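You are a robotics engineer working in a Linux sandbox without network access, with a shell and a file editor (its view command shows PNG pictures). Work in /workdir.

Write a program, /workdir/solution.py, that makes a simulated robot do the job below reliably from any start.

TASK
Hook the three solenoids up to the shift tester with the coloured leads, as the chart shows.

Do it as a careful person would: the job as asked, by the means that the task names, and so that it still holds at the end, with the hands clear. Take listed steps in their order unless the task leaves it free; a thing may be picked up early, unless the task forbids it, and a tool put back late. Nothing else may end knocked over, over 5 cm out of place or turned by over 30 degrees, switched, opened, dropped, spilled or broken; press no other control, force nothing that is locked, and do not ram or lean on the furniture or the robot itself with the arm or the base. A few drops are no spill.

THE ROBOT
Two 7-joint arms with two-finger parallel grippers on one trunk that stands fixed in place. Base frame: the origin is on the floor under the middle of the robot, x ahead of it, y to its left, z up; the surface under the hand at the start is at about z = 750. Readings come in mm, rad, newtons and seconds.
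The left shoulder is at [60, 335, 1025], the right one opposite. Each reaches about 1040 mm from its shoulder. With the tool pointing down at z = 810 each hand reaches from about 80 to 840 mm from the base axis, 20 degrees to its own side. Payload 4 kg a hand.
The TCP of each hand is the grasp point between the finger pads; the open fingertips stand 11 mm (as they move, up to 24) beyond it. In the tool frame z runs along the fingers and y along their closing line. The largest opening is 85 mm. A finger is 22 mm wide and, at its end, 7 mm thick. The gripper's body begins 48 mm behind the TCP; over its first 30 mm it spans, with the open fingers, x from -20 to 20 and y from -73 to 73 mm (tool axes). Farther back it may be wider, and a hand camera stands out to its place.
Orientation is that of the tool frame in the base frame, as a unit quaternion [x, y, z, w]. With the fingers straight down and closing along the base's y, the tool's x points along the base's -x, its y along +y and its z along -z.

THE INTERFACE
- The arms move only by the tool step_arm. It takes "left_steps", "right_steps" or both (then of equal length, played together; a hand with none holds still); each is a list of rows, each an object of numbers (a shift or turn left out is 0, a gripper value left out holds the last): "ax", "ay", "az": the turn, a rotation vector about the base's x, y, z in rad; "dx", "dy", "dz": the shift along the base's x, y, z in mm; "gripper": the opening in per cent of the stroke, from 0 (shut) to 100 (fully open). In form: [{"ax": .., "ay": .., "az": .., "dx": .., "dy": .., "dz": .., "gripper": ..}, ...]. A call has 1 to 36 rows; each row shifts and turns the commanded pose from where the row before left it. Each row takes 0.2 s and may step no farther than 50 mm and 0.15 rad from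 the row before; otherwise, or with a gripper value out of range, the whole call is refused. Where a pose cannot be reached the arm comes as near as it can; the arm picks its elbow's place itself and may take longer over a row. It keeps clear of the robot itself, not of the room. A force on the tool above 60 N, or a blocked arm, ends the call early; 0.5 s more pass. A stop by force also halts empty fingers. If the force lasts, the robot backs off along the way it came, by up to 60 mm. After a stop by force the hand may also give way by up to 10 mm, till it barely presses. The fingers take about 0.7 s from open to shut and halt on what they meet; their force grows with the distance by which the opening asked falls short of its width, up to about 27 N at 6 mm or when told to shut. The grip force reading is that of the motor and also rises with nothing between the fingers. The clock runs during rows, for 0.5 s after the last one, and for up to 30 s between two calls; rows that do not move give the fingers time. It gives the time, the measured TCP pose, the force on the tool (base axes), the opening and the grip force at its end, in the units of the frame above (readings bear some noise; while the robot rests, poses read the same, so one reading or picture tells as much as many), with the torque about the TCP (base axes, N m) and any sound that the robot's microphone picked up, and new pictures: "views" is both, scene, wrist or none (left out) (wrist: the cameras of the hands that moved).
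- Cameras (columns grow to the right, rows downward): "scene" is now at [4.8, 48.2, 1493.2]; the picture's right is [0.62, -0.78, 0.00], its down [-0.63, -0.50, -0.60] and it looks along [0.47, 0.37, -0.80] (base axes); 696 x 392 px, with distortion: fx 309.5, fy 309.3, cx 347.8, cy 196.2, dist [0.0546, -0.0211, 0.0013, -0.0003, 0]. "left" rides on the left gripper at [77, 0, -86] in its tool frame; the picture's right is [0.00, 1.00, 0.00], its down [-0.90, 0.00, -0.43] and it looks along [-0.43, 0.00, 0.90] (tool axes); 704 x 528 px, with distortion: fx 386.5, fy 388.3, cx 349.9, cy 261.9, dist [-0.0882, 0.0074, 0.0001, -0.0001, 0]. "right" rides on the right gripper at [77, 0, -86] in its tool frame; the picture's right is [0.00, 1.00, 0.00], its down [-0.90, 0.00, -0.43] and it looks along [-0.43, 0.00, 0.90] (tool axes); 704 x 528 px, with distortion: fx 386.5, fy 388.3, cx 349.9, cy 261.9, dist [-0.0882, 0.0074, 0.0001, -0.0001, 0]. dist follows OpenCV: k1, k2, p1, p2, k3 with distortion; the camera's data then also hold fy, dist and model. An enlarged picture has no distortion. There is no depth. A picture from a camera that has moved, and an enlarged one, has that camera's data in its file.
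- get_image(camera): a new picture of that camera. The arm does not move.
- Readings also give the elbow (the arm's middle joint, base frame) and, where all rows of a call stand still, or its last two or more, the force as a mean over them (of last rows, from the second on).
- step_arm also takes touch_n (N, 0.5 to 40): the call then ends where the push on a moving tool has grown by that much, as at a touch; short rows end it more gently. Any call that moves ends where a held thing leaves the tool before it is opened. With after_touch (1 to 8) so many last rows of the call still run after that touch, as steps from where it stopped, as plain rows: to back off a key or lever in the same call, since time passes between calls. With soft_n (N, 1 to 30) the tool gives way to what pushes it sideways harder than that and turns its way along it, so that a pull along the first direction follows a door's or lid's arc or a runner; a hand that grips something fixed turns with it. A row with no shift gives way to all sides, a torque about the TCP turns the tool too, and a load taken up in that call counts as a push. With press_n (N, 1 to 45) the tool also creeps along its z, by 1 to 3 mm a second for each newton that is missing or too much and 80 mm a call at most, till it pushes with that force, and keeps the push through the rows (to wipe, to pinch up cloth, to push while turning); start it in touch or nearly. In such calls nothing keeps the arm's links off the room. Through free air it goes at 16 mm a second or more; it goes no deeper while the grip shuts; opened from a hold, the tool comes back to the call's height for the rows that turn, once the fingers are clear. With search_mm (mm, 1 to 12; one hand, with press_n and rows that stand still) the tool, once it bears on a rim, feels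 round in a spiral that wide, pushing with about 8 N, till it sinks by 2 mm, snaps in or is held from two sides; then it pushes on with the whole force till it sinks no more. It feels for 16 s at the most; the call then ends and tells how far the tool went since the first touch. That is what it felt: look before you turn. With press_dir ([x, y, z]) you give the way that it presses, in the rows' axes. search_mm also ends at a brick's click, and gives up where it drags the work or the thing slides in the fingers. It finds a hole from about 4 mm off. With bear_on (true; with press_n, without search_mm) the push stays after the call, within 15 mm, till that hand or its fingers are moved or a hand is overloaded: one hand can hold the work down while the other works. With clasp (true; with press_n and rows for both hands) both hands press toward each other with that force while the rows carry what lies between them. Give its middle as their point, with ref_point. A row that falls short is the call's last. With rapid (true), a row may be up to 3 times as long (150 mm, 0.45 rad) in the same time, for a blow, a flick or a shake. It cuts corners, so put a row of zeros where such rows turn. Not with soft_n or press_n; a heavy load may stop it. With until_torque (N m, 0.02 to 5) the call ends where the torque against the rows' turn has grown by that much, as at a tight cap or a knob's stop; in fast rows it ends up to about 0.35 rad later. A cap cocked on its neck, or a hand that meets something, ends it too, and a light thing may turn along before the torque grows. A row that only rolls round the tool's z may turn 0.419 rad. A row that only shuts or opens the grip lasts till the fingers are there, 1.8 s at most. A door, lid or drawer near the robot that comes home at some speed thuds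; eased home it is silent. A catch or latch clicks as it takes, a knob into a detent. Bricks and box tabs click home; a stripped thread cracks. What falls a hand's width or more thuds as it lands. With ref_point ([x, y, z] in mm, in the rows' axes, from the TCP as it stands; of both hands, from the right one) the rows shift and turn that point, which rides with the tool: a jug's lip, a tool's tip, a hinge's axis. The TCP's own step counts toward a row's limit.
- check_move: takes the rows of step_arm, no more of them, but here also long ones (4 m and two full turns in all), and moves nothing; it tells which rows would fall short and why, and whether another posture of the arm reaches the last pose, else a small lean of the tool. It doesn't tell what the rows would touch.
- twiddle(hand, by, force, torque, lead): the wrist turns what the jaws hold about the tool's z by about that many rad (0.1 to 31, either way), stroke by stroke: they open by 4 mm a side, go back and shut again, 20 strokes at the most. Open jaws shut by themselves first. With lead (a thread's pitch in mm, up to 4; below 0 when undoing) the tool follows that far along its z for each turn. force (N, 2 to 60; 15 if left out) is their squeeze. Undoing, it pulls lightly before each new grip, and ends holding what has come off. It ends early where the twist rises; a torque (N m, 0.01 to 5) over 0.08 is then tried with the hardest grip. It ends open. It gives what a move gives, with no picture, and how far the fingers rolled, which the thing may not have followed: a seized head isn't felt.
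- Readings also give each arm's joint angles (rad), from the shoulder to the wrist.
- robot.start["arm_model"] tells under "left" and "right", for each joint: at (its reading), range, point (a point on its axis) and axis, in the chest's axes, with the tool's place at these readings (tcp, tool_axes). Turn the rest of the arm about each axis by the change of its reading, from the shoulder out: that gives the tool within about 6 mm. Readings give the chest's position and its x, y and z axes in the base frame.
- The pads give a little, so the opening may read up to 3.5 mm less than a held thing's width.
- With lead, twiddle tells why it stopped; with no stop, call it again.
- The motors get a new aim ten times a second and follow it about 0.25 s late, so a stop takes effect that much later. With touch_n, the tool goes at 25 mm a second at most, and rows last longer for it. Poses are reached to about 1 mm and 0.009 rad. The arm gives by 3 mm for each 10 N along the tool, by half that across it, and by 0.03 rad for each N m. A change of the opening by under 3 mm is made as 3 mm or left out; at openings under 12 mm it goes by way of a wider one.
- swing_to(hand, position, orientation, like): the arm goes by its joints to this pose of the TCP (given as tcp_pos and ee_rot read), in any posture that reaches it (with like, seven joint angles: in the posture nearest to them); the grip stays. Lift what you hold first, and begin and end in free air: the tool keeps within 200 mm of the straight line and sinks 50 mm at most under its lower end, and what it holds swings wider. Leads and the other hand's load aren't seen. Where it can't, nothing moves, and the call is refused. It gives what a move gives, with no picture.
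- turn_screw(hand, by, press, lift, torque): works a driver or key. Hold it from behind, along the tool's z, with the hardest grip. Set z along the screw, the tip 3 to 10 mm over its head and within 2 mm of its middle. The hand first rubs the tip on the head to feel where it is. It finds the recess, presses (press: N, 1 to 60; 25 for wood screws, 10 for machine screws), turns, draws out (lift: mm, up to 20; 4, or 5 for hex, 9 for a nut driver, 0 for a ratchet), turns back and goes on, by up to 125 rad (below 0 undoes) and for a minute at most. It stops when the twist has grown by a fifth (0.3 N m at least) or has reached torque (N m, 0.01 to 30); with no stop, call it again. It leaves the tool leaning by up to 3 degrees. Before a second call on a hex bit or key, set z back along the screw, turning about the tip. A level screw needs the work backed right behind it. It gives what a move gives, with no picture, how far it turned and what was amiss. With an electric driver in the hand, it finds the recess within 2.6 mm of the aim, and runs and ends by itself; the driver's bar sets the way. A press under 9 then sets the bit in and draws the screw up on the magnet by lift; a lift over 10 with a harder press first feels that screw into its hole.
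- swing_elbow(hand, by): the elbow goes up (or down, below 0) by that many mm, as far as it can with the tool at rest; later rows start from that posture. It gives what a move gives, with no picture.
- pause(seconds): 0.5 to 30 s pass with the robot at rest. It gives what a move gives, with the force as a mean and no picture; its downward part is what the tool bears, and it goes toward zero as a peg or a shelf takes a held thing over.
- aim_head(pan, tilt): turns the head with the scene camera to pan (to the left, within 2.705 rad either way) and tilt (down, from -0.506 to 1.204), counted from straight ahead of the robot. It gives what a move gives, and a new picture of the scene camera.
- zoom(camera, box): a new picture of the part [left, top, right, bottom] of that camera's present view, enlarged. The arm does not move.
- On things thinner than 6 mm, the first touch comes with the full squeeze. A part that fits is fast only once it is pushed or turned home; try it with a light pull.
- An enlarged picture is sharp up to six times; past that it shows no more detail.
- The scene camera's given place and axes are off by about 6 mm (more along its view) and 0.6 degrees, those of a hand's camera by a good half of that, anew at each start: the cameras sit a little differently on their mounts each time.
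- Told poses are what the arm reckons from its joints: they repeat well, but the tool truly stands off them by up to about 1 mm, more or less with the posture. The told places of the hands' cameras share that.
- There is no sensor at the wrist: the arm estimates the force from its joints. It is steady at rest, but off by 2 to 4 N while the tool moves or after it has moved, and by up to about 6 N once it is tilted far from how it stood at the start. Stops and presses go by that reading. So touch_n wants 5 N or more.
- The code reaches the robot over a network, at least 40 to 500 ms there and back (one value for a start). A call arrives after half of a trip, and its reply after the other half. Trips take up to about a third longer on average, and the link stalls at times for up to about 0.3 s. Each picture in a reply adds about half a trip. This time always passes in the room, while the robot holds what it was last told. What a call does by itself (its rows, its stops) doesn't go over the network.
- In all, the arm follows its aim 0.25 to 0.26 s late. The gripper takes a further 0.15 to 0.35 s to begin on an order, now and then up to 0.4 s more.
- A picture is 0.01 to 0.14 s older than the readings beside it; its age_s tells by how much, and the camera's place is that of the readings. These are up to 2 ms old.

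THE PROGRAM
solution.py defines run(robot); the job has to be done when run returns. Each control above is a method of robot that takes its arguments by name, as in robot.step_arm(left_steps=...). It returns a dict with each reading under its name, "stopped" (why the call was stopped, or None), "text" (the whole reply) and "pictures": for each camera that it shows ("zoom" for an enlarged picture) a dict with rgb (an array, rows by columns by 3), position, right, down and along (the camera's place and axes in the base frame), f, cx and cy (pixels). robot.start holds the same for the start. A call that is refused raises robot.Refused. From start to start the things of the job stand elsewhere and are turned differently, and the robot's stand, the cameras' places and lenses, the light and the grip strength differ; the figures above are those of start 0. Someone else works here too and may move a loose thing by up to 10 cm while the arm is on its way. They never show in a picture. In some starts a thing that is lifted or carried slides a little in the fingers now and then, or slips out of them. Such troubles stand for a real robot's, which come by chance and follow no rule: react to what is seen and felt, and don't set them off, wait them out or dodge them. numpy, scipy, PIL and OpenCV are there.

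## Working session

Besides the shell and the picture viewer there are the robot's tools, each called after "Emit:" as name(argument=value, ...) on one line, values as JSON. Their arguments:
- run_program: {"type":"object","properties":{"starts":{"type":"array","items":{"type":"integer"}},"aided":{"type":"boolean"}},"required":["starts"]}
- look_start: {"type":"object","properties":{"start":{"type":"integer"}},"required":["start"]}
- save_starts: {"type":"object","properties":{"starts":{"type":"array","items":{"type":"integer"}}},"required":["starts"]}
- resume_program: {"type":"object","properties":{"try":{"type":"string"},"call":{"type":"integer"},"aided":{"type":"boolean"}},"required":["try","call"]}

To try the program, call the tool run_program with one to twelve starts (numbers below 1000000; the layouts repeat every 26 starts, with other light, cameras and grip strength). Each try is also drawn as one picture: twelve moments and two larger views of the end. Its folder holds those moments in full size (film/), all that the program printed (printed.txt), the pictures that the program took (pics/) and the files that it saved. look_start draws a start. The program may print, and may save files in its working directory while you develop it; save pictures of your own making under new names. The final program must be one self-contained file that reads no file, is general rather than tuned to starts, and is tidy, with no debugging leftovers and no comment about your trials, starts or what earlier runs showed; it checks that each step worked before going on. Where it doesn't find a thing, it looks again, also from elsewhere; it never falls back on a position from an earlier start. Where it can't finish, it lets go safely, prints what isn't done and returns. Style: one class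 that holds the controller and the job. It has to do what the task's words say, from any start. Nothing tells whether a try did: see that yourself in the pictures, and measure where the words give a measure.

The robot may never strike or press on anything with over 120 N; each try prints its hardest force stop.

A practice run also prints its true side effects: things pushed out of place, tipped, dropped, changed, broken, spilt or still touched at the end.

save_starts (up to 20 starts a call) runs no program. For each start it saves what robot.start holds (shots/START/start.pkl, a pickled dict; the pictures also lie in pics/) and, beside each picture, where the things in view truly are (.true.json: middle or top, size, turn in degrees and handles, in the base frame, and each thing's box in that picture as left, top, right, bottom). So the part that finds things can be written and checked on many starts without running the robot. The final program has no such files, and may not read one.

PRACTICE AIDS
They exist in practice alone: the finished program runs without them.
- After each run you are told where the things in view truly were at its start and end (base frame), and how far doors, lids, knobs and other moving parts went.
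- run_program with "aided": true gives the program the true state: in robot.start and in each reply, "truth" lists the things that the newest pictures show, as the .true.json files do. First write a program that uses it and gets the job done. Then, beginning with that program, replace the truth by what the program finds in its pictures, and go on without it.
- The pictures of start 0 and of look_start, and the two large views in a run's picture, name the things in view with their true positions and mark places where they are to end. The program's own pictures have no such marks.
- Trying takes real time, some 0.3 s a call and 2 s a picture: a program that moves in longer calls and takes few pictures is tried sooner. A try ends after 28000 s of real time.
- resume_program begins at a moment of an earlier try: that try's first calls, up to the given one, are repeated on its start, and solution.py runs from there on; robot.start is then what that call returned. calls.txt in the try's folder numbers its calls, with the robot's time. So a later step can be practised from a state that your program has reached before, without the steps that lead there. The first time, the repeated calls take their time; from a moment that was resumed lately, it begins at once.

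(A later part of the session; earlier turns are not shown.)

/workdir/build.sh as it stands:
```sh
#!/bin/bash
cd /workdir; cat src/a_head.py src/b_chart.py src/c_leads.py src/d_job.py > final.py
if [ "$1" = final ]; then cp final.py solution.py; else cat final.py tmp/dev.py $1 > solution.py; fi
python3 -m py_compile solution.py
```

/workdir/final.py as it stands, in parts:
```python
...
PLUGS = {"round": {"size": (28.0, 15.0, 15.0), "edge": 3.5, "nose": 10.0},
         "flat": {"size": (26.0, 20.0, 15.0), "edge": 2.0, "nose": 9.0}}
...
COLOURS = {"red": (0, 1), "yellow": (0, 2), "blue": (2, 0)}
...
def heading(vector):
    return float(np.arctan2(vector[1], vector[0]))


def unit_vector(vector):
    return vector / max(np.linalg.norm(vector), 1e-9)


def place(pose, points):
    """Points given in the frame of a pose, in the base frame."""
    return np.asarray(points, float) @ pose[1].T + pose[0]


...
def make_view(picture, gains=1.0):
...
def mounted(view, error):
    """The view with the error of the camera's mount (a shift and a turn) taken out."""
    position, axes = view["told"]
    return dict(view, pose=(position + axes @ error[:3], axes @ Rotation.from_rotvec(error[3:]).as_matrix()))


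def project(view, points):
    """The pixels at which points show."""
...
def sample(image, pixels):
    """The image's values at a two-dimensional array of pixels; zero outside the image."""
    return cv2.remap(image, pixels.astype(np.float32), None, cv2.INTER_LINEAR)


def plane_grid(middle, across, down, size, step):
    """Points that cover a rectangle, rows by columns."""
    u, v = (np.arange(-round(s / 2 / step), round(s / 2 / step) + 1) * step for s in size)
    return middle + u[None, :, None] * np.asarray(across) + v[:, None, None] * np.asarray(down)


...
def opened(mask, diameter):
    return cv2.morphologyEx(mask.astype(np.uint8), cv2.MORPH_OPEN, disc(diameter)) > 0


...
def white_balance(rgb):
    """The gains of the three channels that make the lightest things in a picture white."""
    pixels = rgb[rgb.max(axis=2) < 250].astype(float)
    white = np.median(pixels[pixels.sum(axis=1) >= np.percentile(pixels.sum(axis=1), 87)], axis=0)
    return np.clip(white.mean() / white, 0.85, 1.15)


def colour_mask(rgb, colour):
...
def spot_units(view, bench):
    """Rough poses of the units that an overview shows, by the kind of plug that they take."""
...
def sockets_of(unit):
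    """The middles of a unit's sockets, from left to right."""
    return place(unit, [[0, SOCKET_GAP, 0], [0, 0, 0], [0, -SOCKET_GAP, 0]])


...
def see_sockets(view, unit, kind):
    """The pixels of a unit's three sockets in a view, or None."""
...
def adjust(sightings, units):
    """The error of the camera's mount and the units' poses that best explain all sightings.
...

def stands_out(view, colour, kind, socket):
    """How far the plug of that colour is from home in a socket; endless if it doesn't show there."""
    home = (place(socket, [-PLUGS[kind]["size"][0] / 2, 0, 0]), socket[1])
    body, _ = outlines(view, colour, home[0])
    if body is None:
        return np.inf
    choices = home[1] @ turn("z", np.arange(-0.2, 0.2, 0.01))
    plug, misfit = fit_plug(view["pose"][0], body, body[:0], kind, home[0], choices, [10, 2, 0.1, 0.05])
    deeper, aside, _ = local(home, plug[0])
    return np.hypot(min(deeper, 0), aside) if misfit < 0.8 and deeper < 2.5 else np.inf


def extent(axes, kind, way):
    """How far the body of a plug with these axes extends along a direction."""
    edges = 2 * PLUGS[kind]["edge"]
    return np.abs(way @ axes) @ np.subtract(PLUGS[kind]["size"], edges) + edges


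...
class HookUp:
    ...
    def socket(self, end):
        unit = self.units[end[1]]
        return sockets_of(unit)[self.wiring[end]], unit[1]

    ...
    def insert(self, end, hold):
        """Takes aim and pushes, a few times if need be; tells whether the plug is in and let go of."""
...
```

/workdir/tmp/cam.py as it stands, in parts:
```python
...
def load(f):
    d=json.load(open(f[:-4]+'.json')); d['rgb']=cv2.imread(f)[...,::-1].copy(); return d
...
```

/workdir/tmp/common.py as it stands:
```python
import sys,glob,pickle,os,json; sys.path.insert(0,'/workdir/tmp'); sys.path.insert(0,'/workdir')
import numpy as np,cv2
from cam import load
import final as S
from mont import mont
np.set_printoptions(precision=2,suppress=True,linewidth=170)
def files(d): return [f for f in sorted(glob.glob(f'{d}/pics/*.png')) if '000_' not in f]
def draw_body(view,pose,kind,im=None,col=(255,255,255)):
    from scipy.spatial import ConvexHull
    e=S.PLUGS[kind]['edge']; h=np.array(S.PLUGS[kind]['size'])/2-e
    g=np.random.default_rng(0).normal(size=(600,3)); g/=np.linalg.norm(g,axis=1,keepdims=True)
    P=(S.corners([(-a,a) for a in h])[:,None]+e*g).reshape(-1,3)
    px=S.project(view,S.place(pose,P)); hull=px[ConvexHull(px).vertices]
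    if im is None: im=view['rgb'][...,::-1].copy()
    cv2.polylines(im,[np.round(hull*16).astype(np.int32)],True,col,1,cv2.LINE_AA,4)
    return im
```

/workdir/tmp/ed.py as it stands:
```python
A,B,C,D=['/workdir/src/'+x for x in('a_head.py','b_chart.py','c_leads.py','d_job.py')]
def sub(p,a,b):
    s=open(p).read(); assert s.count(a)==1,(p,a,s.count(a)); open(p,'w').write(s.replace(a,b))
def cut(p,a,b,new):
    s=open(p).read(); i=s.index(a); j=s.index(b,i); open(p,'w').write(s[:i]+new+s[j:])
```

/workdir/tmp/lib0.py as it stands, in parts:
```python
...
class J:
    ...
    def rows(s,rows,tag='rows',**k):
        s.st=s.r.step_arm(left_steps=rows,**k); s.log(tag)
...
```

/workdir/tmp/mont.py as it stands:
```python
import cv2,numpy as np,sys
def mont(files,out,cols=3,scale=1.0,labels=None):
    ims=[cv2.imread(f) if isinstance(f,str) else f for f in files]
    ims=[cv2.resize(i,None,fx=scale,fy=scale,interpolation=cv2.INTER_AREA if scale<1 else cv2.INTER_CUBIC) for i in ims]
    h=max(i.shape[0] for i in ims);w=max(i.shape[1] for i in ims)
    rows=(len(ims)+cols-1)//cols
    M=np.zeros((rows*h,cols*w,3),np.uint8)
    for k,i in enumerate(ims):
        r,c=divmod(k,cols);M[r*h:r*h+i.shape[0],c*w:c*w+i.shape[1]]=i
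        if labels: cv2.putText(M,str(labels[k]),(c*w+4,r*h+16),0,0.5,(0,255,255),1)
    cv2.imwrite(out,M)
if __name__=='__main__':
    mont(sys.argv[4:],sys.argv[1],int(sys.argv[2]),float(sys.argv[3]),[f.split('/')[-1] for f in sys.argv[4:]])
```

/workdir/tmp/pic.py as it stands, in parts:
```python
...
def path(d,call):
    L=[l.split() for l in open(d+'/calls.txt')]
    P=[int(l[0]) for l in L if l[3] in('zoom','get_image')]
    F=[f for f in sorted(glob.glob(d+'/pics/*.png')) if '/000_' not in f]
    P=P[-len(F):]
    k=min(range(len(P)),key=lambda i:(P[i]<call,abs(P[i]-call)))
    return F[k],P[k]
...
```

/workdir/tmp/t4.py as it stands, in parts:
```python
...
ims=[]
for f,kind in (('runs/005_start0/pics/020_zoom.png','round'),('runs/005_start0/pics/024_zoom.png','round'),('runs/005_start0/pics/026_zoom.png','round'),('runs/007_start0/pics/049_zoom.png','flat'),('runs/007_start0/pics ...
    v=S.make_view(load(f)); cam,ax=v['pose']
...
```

View /workdir/runs/048_start116/film.png

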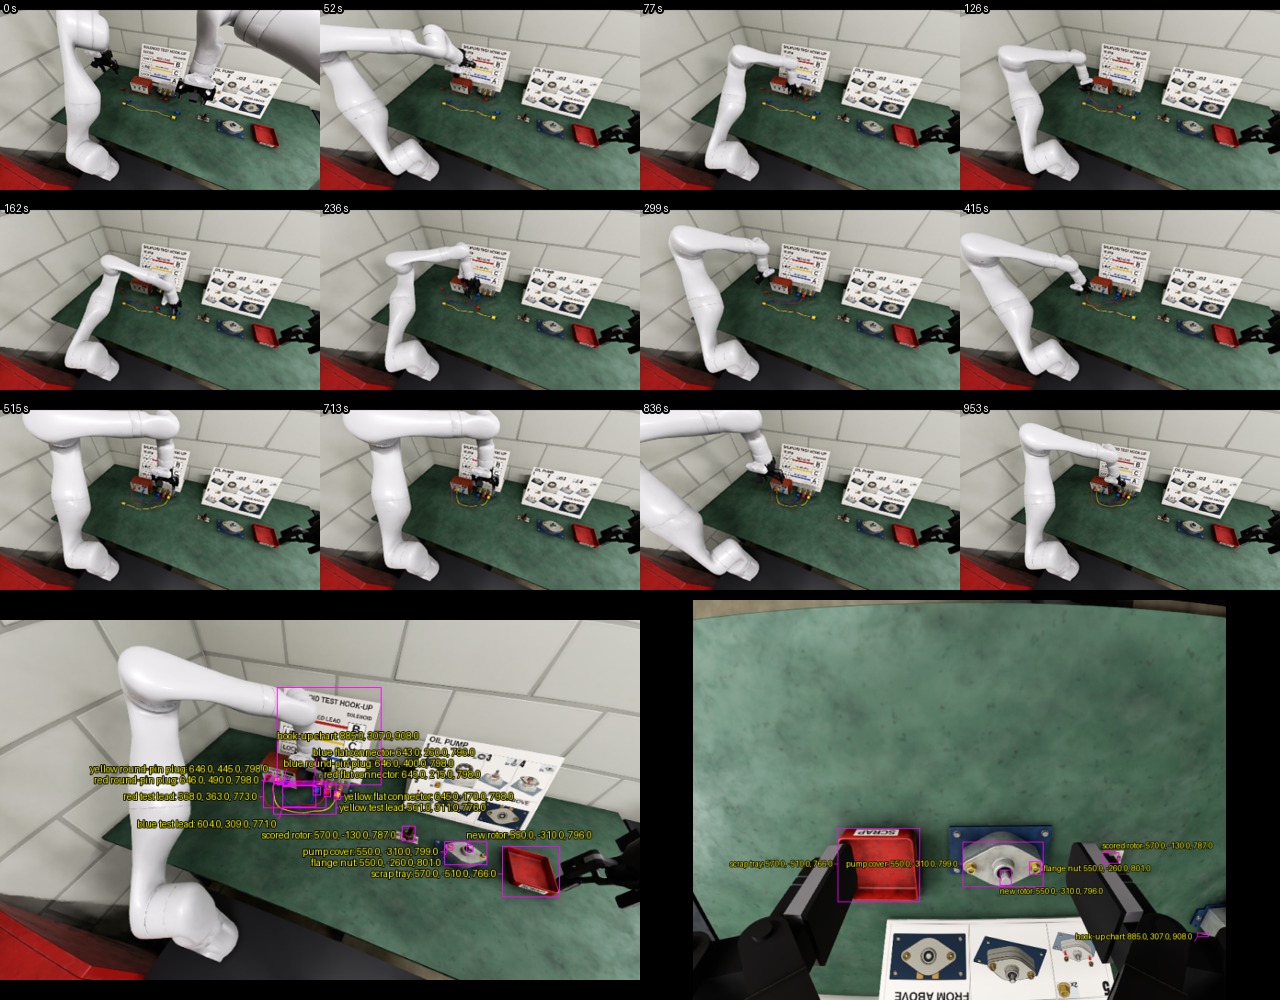

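```bash
cd /workdir && cat tmp/pic.py; ls runs/048_start116/pics/*zoom.png | sed 's/.*\///; s/_zoom.png//' | tr '\n' ' '; cut -d' ' -f1,2,4 runs/048_start116/calls.txt | sed -n 30,333p | grep -v step_arm | tr '\n' ';'
```

```text
# pic.py cols scale run:call ...   (picture taken by that call)
import sys,cv2,glob,re
sys.path.insert(0,'/workdir/tmp')
from mont import mont
def path(d,call):
    L=[l.split() for l in open(d+'/calls.txt')]
    P=[int(l[0]) for l in L if l[3] in('zoom','get_image')]
    F=[f for f in sorted(glob.glob(d+'/pics/*.png')) if '/000_' not in f]
    P=P[-len(F):]
    k=min(range(len(P)),key=lambda i:(P[i]<call,abs(P[i]-call)))
    return F[k],P[k]
if __name__=='__main__':
    fs=[path('runs/'+a.split(':')[0],int(a.split(':')[1])) for a in sys.argv[3:]]
    print(fs)
    mont([cv2.imread(f)[::-1,::-1].copy() for f,_ in fs],'/workdir/tmp/v.png',int(sys.argv[1]),float(sys.argv[2]),[f.split('/')[1][4:]+f' #{c}' for f,c in fs])
009 011 014 016 019 021 024 026 029 084 101 102 131 134 145 146 175 192 203 204 233 245 246 274 285 286 314 325 326 346 348 351 353 386 403 405 414 423 432 447 456 464 472 481 489 497 506 514 522 531 539 547 556 564 30 65.8 check_move;42 99.6 get_image;44 103.5 get_image;46 108.4 get_image;47 110.8 check_move;59 138.3 get_image;61 142.1 get_image;63 147.1 get_image;65 152.4 zoom;79 187.7 zoom;80 188.5 zoom;100 213.7 get_image;102 217.6 get_image;104 222.5 get_image;106 227.8 zoom;108 236.5 zoom;118 259.9 zoom;119 260.8 zoom;139 286.3 get_image;141 289.9 get_image;143 294.6 get_image;145 299.3 zoom;154 320.1 get_image;156 323.6 get_image;158 328.2 get_image;160 333.5 zoom;170 355.8 zoom;171 356.6 zoom;192 382.5 get_image;194 385.7 get_image;196 389.9 get_image;198 394.7 zoom;209 419.5 zoom;210 420.3 zoom;231 446.6 get_image;233 449.7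 get_image;235 453.9 get_image;237 458.8 zoom;247 482.4 zoom;248 483.3 zoom;268 508.5 get_image;270 511.6 get_image;272 515.6 get_image;274 520.5 zoom;284 543.7 zoom;285 544.5 zoom;305 568.7 zoom;307 572.0 zoom;309 575.0 zoom;311 578.8 zoom;313 582.3 get_image;315 585.2 get_image;317 589.2 get_image;319 593.6 get_image;321 598.2 get_image;323 602.1 get_image;325 607.3 get_image;326 609.4 check_move;
```

```bash
cd /workdir && python3 tmp/pic.py 3 0.62 048_start116:65 048_start116:79 048_start116:80 048_start116:106 048_start116:108 048_start116:118 048_start116:119 048_start116:305 048_start116:307 048_start116:309 048_start116:311 048_start116:513
```

```text
[('runs/048_start116/pics/084_zoom.png', 65), ('runs/048_start116/pics/101_zoom.png', 79), ('runs/048_start116/pics/102_zoom.png', 80), ('runs/048_start116/pics/131_zoom.png', 106), ('runs/048_start116/pics/134_zoom.png', 108), ('runs/048_start116/pics/145_zoom.png', 118), ('runs/048_start116/pics/146_zoom.png', 119), ('runs/048_start116/pics/346_zoom.png', 305), ('runs/048_start116/pics/348_zoom.png', 307), ('runs/048_start116/pics/351_zoom.png', 309), ('runs/048_start116/pics/353_zoom.png', 311), ('runs/048_start116/pics/564_zoom.png', 513)]
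```

View /workdir/tmp/v.png

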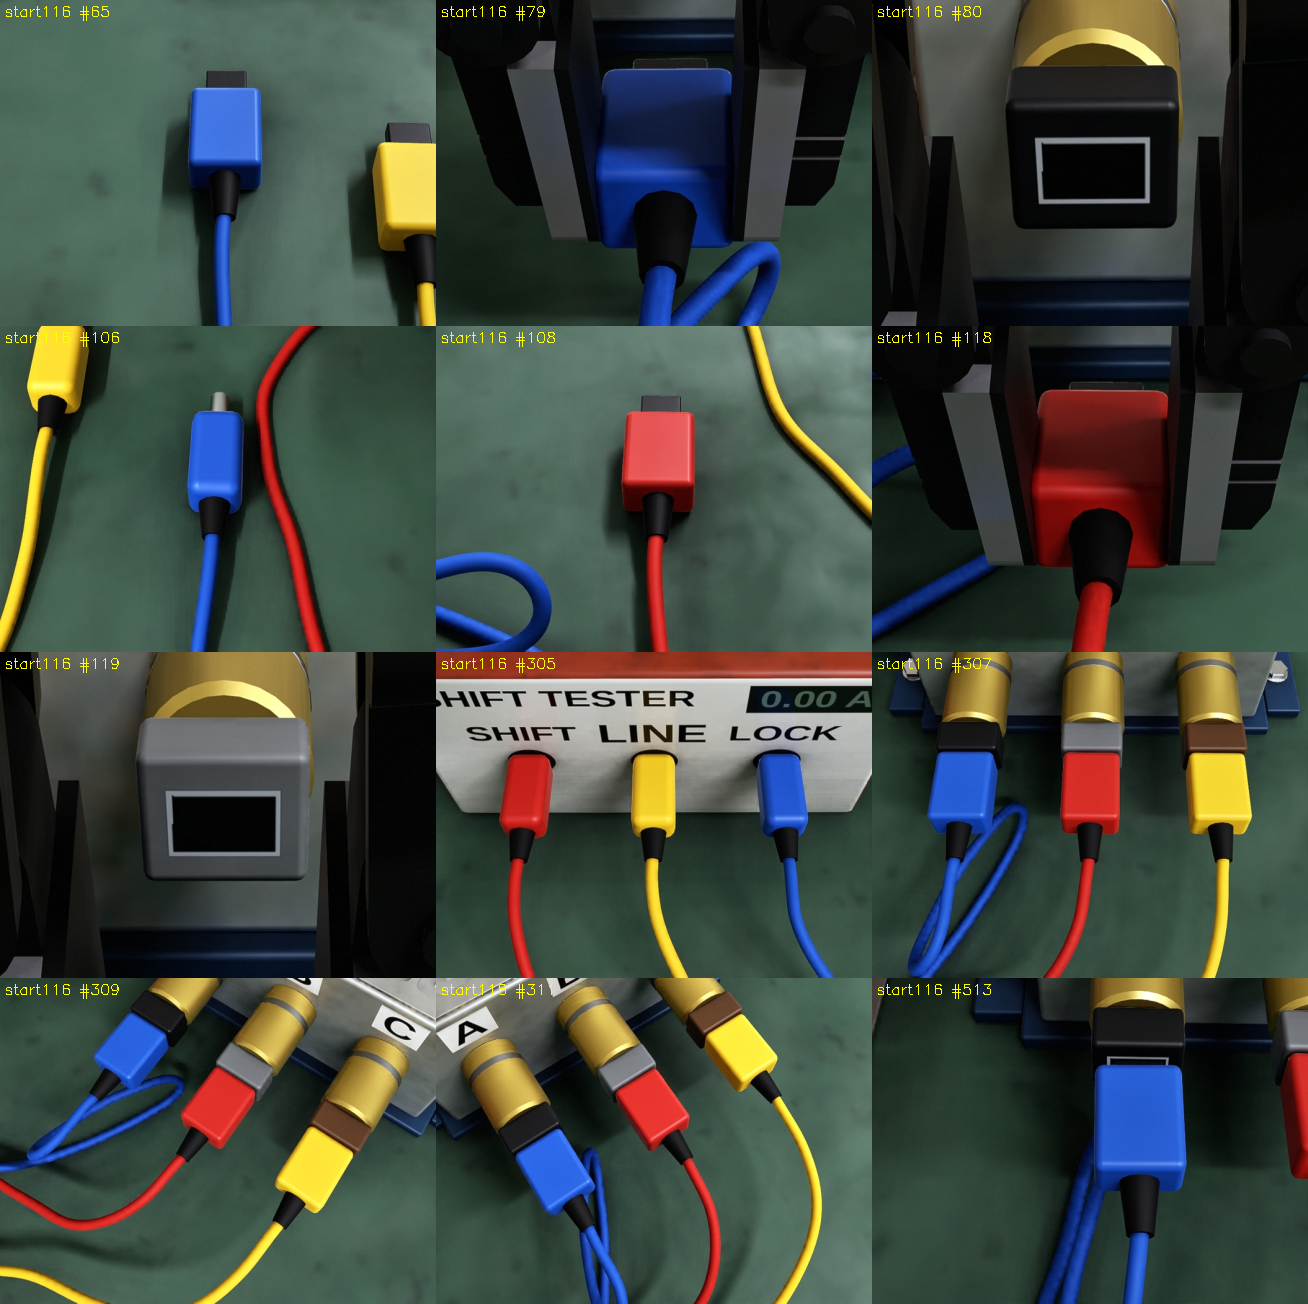

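```bash
cd /workdir && cat tmp/state.py; cat tmp/mont.py; ls tmp/*.py | tr '\n' ' '
```

```text
# state.py RUN seated... : rebuild the program's knowledge from a run's pictures -> runs/RUN/state_000.pkl
import sys,json,glob,pickle,cv2,numpy as np
sys.path.insert(0,'/workdir')
import final as F
from collections import Counter
d='runs/'+sys.argv[1]
def pic(f):
    j=json.load(open(f[:-4]+'.json')); j['rgb']=cv2.imread(f)[...,::-1]; return j
P=[pic(f) for f in sorted(glob.glob(d+'/pics/*.png')) if '/000_' not in f][:14]
gains=F.white_balance(P[0]['rgb'])
rough=F.spot_units(F.make_view(P[1],gains),750.)
k=2; S={}
for kind,unit in rough.items():
    S[kind]=[]
    for _ in range(4):
        v=F.make_view(P[k],gains); k+=1
        px=F.see_sockets(v,unit,kind)
        if px is not None: S[kind].append((kind,v,px))
mount,units,mis=F.adjust(sum(S.values(),[]),rough)
labels={kind:F.read_labels([F.mounted(v,mount) for _,v,_ in S[kind]],u,kind) for kind,u in units.items()}
wiring={('red','round'):0,('yellow','round'):1,('blue','round'):2,('blue','flat'):0,('red','flat'):1,('yellow','flat'):2}
seated={tuple(s.split('-')) for s in sys.argv[2:]}
print(mis,units,seated)
pickle.dump(dict(gains=gains,mount=mount,bench=np.mean([u[0][2] for u in units.values()])-48,units=units,labels=labels,wiring=wiring,seated=seated,failures=Counter(),shifts=Counter()),open(d+'/state_000.pkl','wb'))
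import cv2,numpy as np,sys
def mont(files,out,cols=3,scale=1.0,labels=None):
    ims=[cv2.imread(f) if isinstance(f,str) else f for f in files]
    ims=[cv2.resize(i,None,fx=scale,fy=scale,interpolation=cv2.INTER_AREA if scale<1 else cv2.INTER_CUBIC) for i in ims]
    h=max(i.shape[0] for i in ims);w=max(i.shape[1] for i in ims)
    rows=(len(ims)+cols-1)//cols
    M=np.zeros((rows*h,cols*w,3),np.uint8)
    for k,i in enumerate(ims):
        r,c=divmod(k,cols);M[r*h:r*h+i.shape[0],c*w:c*w+i.shape[1]]=i
        if labels: cv2.putText(M,str(labels[k]),(c*w+4,r*h+16),0,0.5,(0,255,255),1)
    cv2.imwrite(out,M)
if __name__=='__main__':
    mont(sys.argv[4:],sys.argv[1],int(sys.argv[2]),float(sys.argv[3]),[f.split('/')[-1] for f in sys.argv[4:]])
tmp/_extra.py tmp/_state.py tmp/cam.py tmp/common.py tmp/dev.py tmp/dev1.py tmp/e1.py tmp/e2.py tmp/ed.py tmp/final_014.py tmp/final_016.py tmp/final_017.py tmp/final_v5.py tmp/final_v6.py tmp/final_v7.py tmp/held.py tmp/kin.py tmp/last.py tmp/lib0.py tmp/mont.py tmp/pic.py tmp/res.py tmp/state.py tmp/sum.py tmp/t1.py tmp/t10.py tmp/t11.py tmp/t12.py tmp/t13.py tmp/t14.py tmp/t15.py tmp/t2.py tmp/t3.py tmp/t4.py tmp/t5.py tmp/t6.py tmp/t7.py tmp/t8.py tmp/t9.py tmp/v.py tmp/x1.py tmp/x10.py tmp/x11.py tmp/x12.py tmp/x13.py tmp/x14.py tmp/x2.py tmp/x3.py tmp/x4.py tmp/x5.py tmp/x6.py tmp/x7.py tmp/x8.py tmp/x9.py 
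```

```bash
cd /workdir && python3 tmp/state.py 048_start116 red-flat red-round yellow-flat yellow-round blue-flat blue-round && cat > tmp/t16.py <<'EOF'
import sys,json,glob,pickle,cv2,numpy as np
sys.path.insert(0,'/workdir'); sys.path.insert(0,'/workdir/tmp')
import final as F
from pic import path
np.set_printoptions(precision=2,suppress=True,linewidth=200)
d='runs/048_start116'; S=pickle.load(open(d+'/state_000.pkl','rb'))
def pic(f):
    j=json.load(open(f[:-4]+'.json')); j['rgb']=cv2.imread(f)[...,::-1]; return j
_fp=F.fit_plug
def fp(*a):
    r=_fp(*a); print('   fit',r[0][0]-a[4],round(F.heading(r[0][1][:,0]),2),round(r[1],2)); return r
F.fit_plug=fp
for c in (307,309,311):
    v=F.mounted(F.make_view(pic(path(d,c)[0]),S['gains']),S['mount'])
    for col in F.COLOURS:
        u=S['units']['flat']; sock=(F.sockets_of(u)[S['wiring'][(col,'flat')]],u[1])
        print(c,col,F.stands_out(v,col,'flat',sock))
EOF
python3 tmp/t16.py; cat tmp/t15.py | head -60
```

```text
0.35826365101138996 {'round': (array([660.94235933, 444.87559875, 798.62599078]), array([[ 0.99999429, -0.00338049,  0.        ],
       [ 0.00338049,  0.99999429,  0.        ],
       [ 0.        ,  0.        ,  1.        ]])), 'flat': (array([660.66232232, 214.67671368, 798.6560573 ]), array([[ 0.99999724, -0.00235006,  0.        ],
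       [ 0.00235006,  0.99999724,  0.        ],
       [ 0.        ,  0.        ,  1.        ]]))} {('red', 'flat'), ('blue', 'round'), ('red', 'round'), ('yellow', 'round'), ('blue', 'flat'), ('yellow', 'flat')}
   fit [ 0.44  0.11 -0.  ] -0.01 0.04
307 red 0.11202110210538012
   fit [0.46 0.09 0.01] -0.01 0.04
307 yellow 0.09333715641438592
   fit [-8.24 -6.21  0.2 ] 0.13 3.63
307 blue inf
   fit [ 0.34  0.43 -0.  ] -0.01 0.04
309 red 0.425591557927642
   fit [0.41 0.44 0.01] -0.01 0.05
309 yellow 0.439441863097221
   fit [-2.64 -3.62  0.18] -0.2 3.15
309 blue inf
   fit [-0.22  0.03 -0.01] 0.0 0.08
311 red 0.22025662882277644
   fit [-0.15  0.13  0.01] -0.01 0.05
311 yellow 0.20179797233632663
   fit [-2.52 -1.87  0.16] 0.17 2.39
311 blue inf
from common import *
from pic import path
d='runs/017_start36'; st=pickle.load(open(d+'/state_424.pkl','rb')); ims=[]
for call,near in ((433,[542.4,149.4,761]),(523,[592.3,131.5,761])):
    v=S.mounted(S.make_view(load(path(d,call)[0]),st['gains']),st['mount']); near=np.array(near)
    body,_=S.outlines(v,'blue',near); out=[]
    for roll in np.arange(-1.5,1.6,.1):
        mid=np.r_[near[:2],st['bench']+S.extent(S.turn('x',roll),'flat',S.UP)/2]
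        p,m=S.fit_plug(v['pose'][0],body,body[:0],'flat',mid,S.turn('z',np.arange(-1.6,-.4,.01))@S.turn('x',roll),[30,30,.01,.1]); out.append((m,roll,p))
    print([f'{r:.1f}:{m:.2f}' for m,r,p in out])
    m,r,p=min(out,key=lambda o:o[0]); im=v['rgb'][...,::-1].copy(); im=(255*(im/255.)**.7).astype('u1'); raw=im.copy()
    c=S.corners([(-12.4,12.4),(-9.4,9.4),(-6.9,6.9)]); px=S.project(v,S.place(p,c))
    for i in range(8):
        for j in range(i):
            if (c[i]!=c[j]).sum()==1: cv2.line(im,tuple(px[i].round().astype(int)),tuple(px[j].round().astype(int)),(255,255,255),1,cv2.LINE_AA)
    u,w=px.mean(0).astype(int)
    ims+=[cv2.resize(x[w-150:w+150,u-110:u+110][::-1,::-1],None,fx=1.6,fy=1.6) for x in (raw,im)]
mont(ims,'tmp/v.png',4,1.0,['']*4)
```

```bash
cd /workdir && nproc && ls -d runs/0*/ | wc -l && cat > tmp/t17.py <<'EOF'
# collect check views of all whole runs
import sys,json,glob,pickle,cv2,numpy as np,os
sys.path.insert(0,'/workdir')
import final as F
from multiprocessing import Pool
def meta(f): return json.load(open(f[:-4]+'.json'))
def pic(f):
    j=meta(f); j['rgb']=cv2.imread(f)[...,::-1]; return j
def one(d):
    try:
        fs=[f for f in sorted(glob.glob(d+'/pics/*.png')) if '/000_' not in f]
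        if len(fs)<40: return None
        P=[pic(f) for f in fs[:10]]
        gains=F.white_balance(P[0]['rgb'])
        rough=F.spot_units(F.make_view(P[1],gains),750.)
        k=2; S={}
        for kind,unit in rough.items():
            S[kind]=[]
            for _ in range(4):
                v=F.make_view(P[k],gains); k+=1
                px=F.see_sockets(v,unit,kind)
                if px is not None: S[kind].append((kind,v,px))
        mount,units,mis=F.adjust(sum(S.values(),[]),rough)
        if mis>2 or len(units)<2: return None
        out=[]
        for f in fs[12:]:
            if 'zoom' not in f: continue
            j=meta(f)
            for kind,u in units.items():
                t=F.place(u,[-14,0,0]); r=t-np.array(j['position'])
                if abs(np.linalg.norm(r)-230)<4 and r[2]<-190 and np.dot(F.unit_vector(r),j['along'])>0.98:
                    out.append((f,kind))
        return d,dict(gains=gains,mount=mount,units=units,views=out)
    except Exception as e: return None
if __name__=='__main__':
    ds=[d for d in sorted(glob.glob('runs/0*')) if int(d[5:8])>=14]
    with Pool(4) as p: R=dict(r for r in p.map(one,ds) if r)
    pickle.dump(R,open('tmp/checks.pkl','wb')); print(len(ds),len(R),sum(len(r['views']) for r in R.values()))
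EOF
time OMP_NUM_THREADS=1 python3 tmp/t17.py
```

```text
2
137
106 60 114
real	4m23.960s
user	6m50.955s
sys	1m22.668s
```

```bash
cd /workdir && cat > tmp/t18.py <<'EOF'
import sys,json,glob,pickle,cv2,numpy as np
sys.path.insert(0,'/workdir')
import final as F
from final import *
np.set_printoptions(precision=2,suppress=True,linewidth=200)
def pic(f):
    j=json.load(open(f[:-4]+'.json')); j['rgb']=cv2.imread(f)[...,::-1]; return j
W={('red','round'):0,('yellow','round'):1,('blue','round'):2,('blue','flat'):0,('red','flat'):1,('yellow','flat'):2}
def edge(view, colour, kind, socket):
    (length, width, height), edge, step = PLUGS[kind]["size"], PLUGS[kind]["edge"], 0.1
    back = -socket[1][:, 0]
    top = plane_grid(place(socket, [-9, 0, height / 2 - 0.3 * edge]), back, socket[1][:, 1], (24, width - 2 * edge - 2), step)
    shown = colour_mask(sample(view["rgb"], project(view, top)), colour)
    first = int(np.percentile(np.argmax(opened(shown,2/step), axis=1), 50))
    return (top[0, first] - socket[0]) @ back, shown[:, first:].mean()
R=pickle.load(open('tmp/checks.pkl','rb')); rows=[]
for d,r in R.items():
    for f,kind in r['views']:
        v=mounted(make_view(pic(f),r['gains']),r['mount']); u=r['units'][kind]
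        for col in COLOURS:
            s=(sockets_of(u)[W[col,kind]],u[1])
            a=F.stands_out(v,col,kind,s); b,c=edge(v,col,kind,s); rows.append((f,kind,col,a,b,c))
for kind in PLUGS:
    for col in COLOURS:
        x=np.array([r[3:] for r in rows if r[1]==kind and r[2]==col and r[3]<1.2])
        print(kind,col,len(x),'old',np.percentile(x[:,0],[0,50,95,100]),'new',np.percentile(x[:,1],[0,5,50,95,100]),'cover',x[:,2].min())
for r in rows:
    if r[3]>=1.2 or r[4]>1.0 or r[5]<0.9: print(r[0],r[1],r[2],np.array(r[3:]))
EOF
time python3 tmp/t18.py
```

```text
round red 56 old [0.   0.18 0.69 0.99] new [-1.   -0.25  0.3   0.95  1.6 ] cover 0.9970328610637194
round yellow 55 old [0.01 0.2  0.62 0.83] new [-0.9  -0.1   0.5   1.13  1.5 ] cover 0.9978408636545382
round blue 56 old [0.   0.38 0.81 0.94] new [-1.   -0.03  0.4   0.85  1.3 ] cover 0.995623470068986
flat red 58 old [0.   0.21 0.68 0.94] new [-1.   -0.72 -0.4   0.2   0.5 ] cover 0.9951405306015235
flat yellow 57 old [0.01 0.22 0.62 1.11] new [-0.9 -0.8 -0.3  0.2  0.4] cover 0.9968218921450556
flat blue 55 old [0.   0.28 0.64 1.11] new [-0.9  -0.7  -0.4   0.13  0.5 ] cover 0.9966336568944668
runs/017_start39/pics/283_zoom.png round red [0.75 1.2  1.  ]
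runs/025_start69/pics/344_zoom.png round yellow [0.74 1.2  1.  ]
runs/025_start76/pics/310_zoom.png round yellow [0.59 1.3  1.  ]
runs/029_start61/pics/311_zoom.png round red [0.66 1.1  1.  ]
runs/029_start95/pics/346_zoom.png round red [0.99 1.6  1.  ]
runs/029_start95/pics/346_zoom.png round yellow [0.83 1.5  1.  ]
runs/029_start95/pics/346_zoom.png round blue [0.49 1.   1.  ]
runs/030_start107/pics/339_zoom.png round blue [0.56 1.1  1.  ]
runs/030_start110/pics/400_zoom.png round yellow [2.41 3.2  1.  ]
runs/030_start110/pics/400_zoom.png round blue [0.62 1.3  1.  ]
runs/030_start110/pics/402_zoom.png flat yellow [2.63 2.4  0.99]
runs/048_start116/pics/348_zoom.png flat blue [ inf -0.5  1. ]
runs/048_start116/pics/351_zoom.png flat blue [ inf -0.6  1. ]
runs/048_start116/pics/353_zoom.png flat blue [inf 0.1 1. ]
runs/048_start126/pics/358_zoom.png round yellow [0.59 1.1  1.  ]
real	0m25.722s
user	0m21.907s
sys	0m4.404s
```

```bash
cd /workdir && cat > tmp/e3.py <<'EOF'
import sys; sys.path.insert(0,'tmp')
from ed import *
cut(C,'def stands_out(','def extent(','''def stands_out(view, colour, kind, socket):
    """How far the front edge of the plug of that colour is from a socket; endless if it doesn't show there."""
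    (_, width, height), back = PLUGS[kind]["size"], -socket[1][:, 0]
    middle = place(socket, [-9, 0, height / 2 - PLUGS[kind]["edge"] + 2])
    top = plane_grid(middle, back, socket[1][:, 1], (24, 0.7 * width), 0.1)
    shown = opened(colour_mask(sample(view["rgb"], project(view, top)), colour), 20)
    front = int(np.median(shown.argmax(axis=1)))
    return (top[0, front] - socket[0]) @ back if front > 0 and shown[:, front:].mean() > 0.55 else np.inf


''')
EOF
python3 tmp/e3.py && ./build.sh final && cat > tmp/t18.py <<'EOF'
import sys,json,glob,pickle,cv2,numpy as np
sys.path.insert(0,'/workdir'); sys.path.insert(0,'/workdir/tmp')
import final_v7 as F
from final import *
np.set_printoptions(precision=2,suppress=True,linewidth=200)
def pic(f):
    j=json.load(open(f[:-4]+'.json')); j['rgb']=cv2.imread(f)[...,::-1]; return j
W={('red','round'):0,('yellow','round'):1,('blue','round'):2,('blue','flat'):0,('red','flat'):1,('yellow','flat'):2}
R=pickle.load(open('tmp/checks.pkl','rb')); rows=[]; neg=0; wrong=0
for d,r in R.items():
    for f,kind in r['views']:
        v=mounted(make_view(pic(f),r['gains']),r['mount']); u=r['units'][kind]
        for col in COLOURS:
            s=(sockets_of(u)[W[col,kind]],u[1])
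            rows.append((f,kind,col,F.stands_out(v,col,kind,s),stands_out(v,col,kind,s)))
            for other in COLOURS:
                if other!=col:
                    wrong+=1
                    if np.isfinite(x:=stands_out(v,other,kind,s)): print('wrong colour',f,kind,col,other,x)
    fs=[f for f in sorted(glob.glob(d+'/pics/*.png')) if '/000_' not in f][2:10]
    for k,f in enumerate(fs):
        kind=list(r['units'])[k//4]; u=r['units'][kind]; v=mounted(make_view(pic(f),r['gains']),r['mount'])
        for col in COLOURS:
            for p in sockets_of(u):
                neg+=1
                if np.isfinite(x:=stands_out(v,col,kind,(p,u[1]))): print('empty',f,kind,col,x)
print('negatives',neg,wrong)
for kind in PLUGS:
    for col in COLOURS:
        x=np.array([r[3:] for r in rows if r[1]==kind and r[2]==col and r[3]<1.2])
        print(kind,col,len(x),'new',np.percentile(x[:,1],[0,5,50,95,100]))
for r in rows:
    if r[3]>=1.2 or r[4]>1.0: print(r[0],r[1],r[2],np.array(r[3:]))
EOF
time python3 tmp/t18.py
```

```text
empty runs/017_start49/pics/009_zoom.png round red 14.900000000000043
empty runs/025_start69/pics/023_zoom.png flat red 15.699999999999926
empty runs/025_start69/pics/023_zoom.png flat red 16.299999999999955
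empty runs/048_start121/pics/024_zoom.png flat red 14.599999999999962
negatives 4320 684
round red 56 new [-1.   -0.5   0.05  0.65  1.3 ]
round yellow 55 new [-0.7 -0.3  0.3  0.9  1.3]
round blue 56 new [-0.9  -0.3   0.2   0.65  1.  ]
flat red 58 new [-0.7  -0.4  -0.    0.52  0.8 ]
flat yellow 57 new [-0.5 -0.4  0.   0.6  0.7]
flat blue 55 new [-0.5 -0.4 -0.   0.5  0.8]
runs/025_start76/pics/310_zoom.png round yellow [0.59 1.1 ]
runs/029_start95/pics/346_zoom.png round red [0.99 1.3 ]
runs/029_start95/pics/346_zoom.png round yellow [0.83 1.3 ]
runs/030_start110/pics/400_zoom.png round yellow [2.41 2.9 ]
runs/030_start110/pics/400_zoom.png round blue [0.62 1.  ]
runs/030_start110/pics/402_zoom.png flat yellow [2.63 2.7 ]
runs/048_start116/pics/348_zoom.png flat blue [ inf -0.2]
runs/048_start116/pics/351_zoom.png flat blue [ inf -0.4]
runs/048_start116/pics/353_zoom.png flat blue [inf 0.3]
real	1m6.576s
user	1m1.110s
sys	0m6.104s
```

```bash
cd /workdir && rm -rf tmp/src_v8 && cp -r src tmp/src_v8 && cp final.py tmp/final_v8.py && cmp final.py solution.py && awk 'length>120' solution.py
```

```text
(no output)
```

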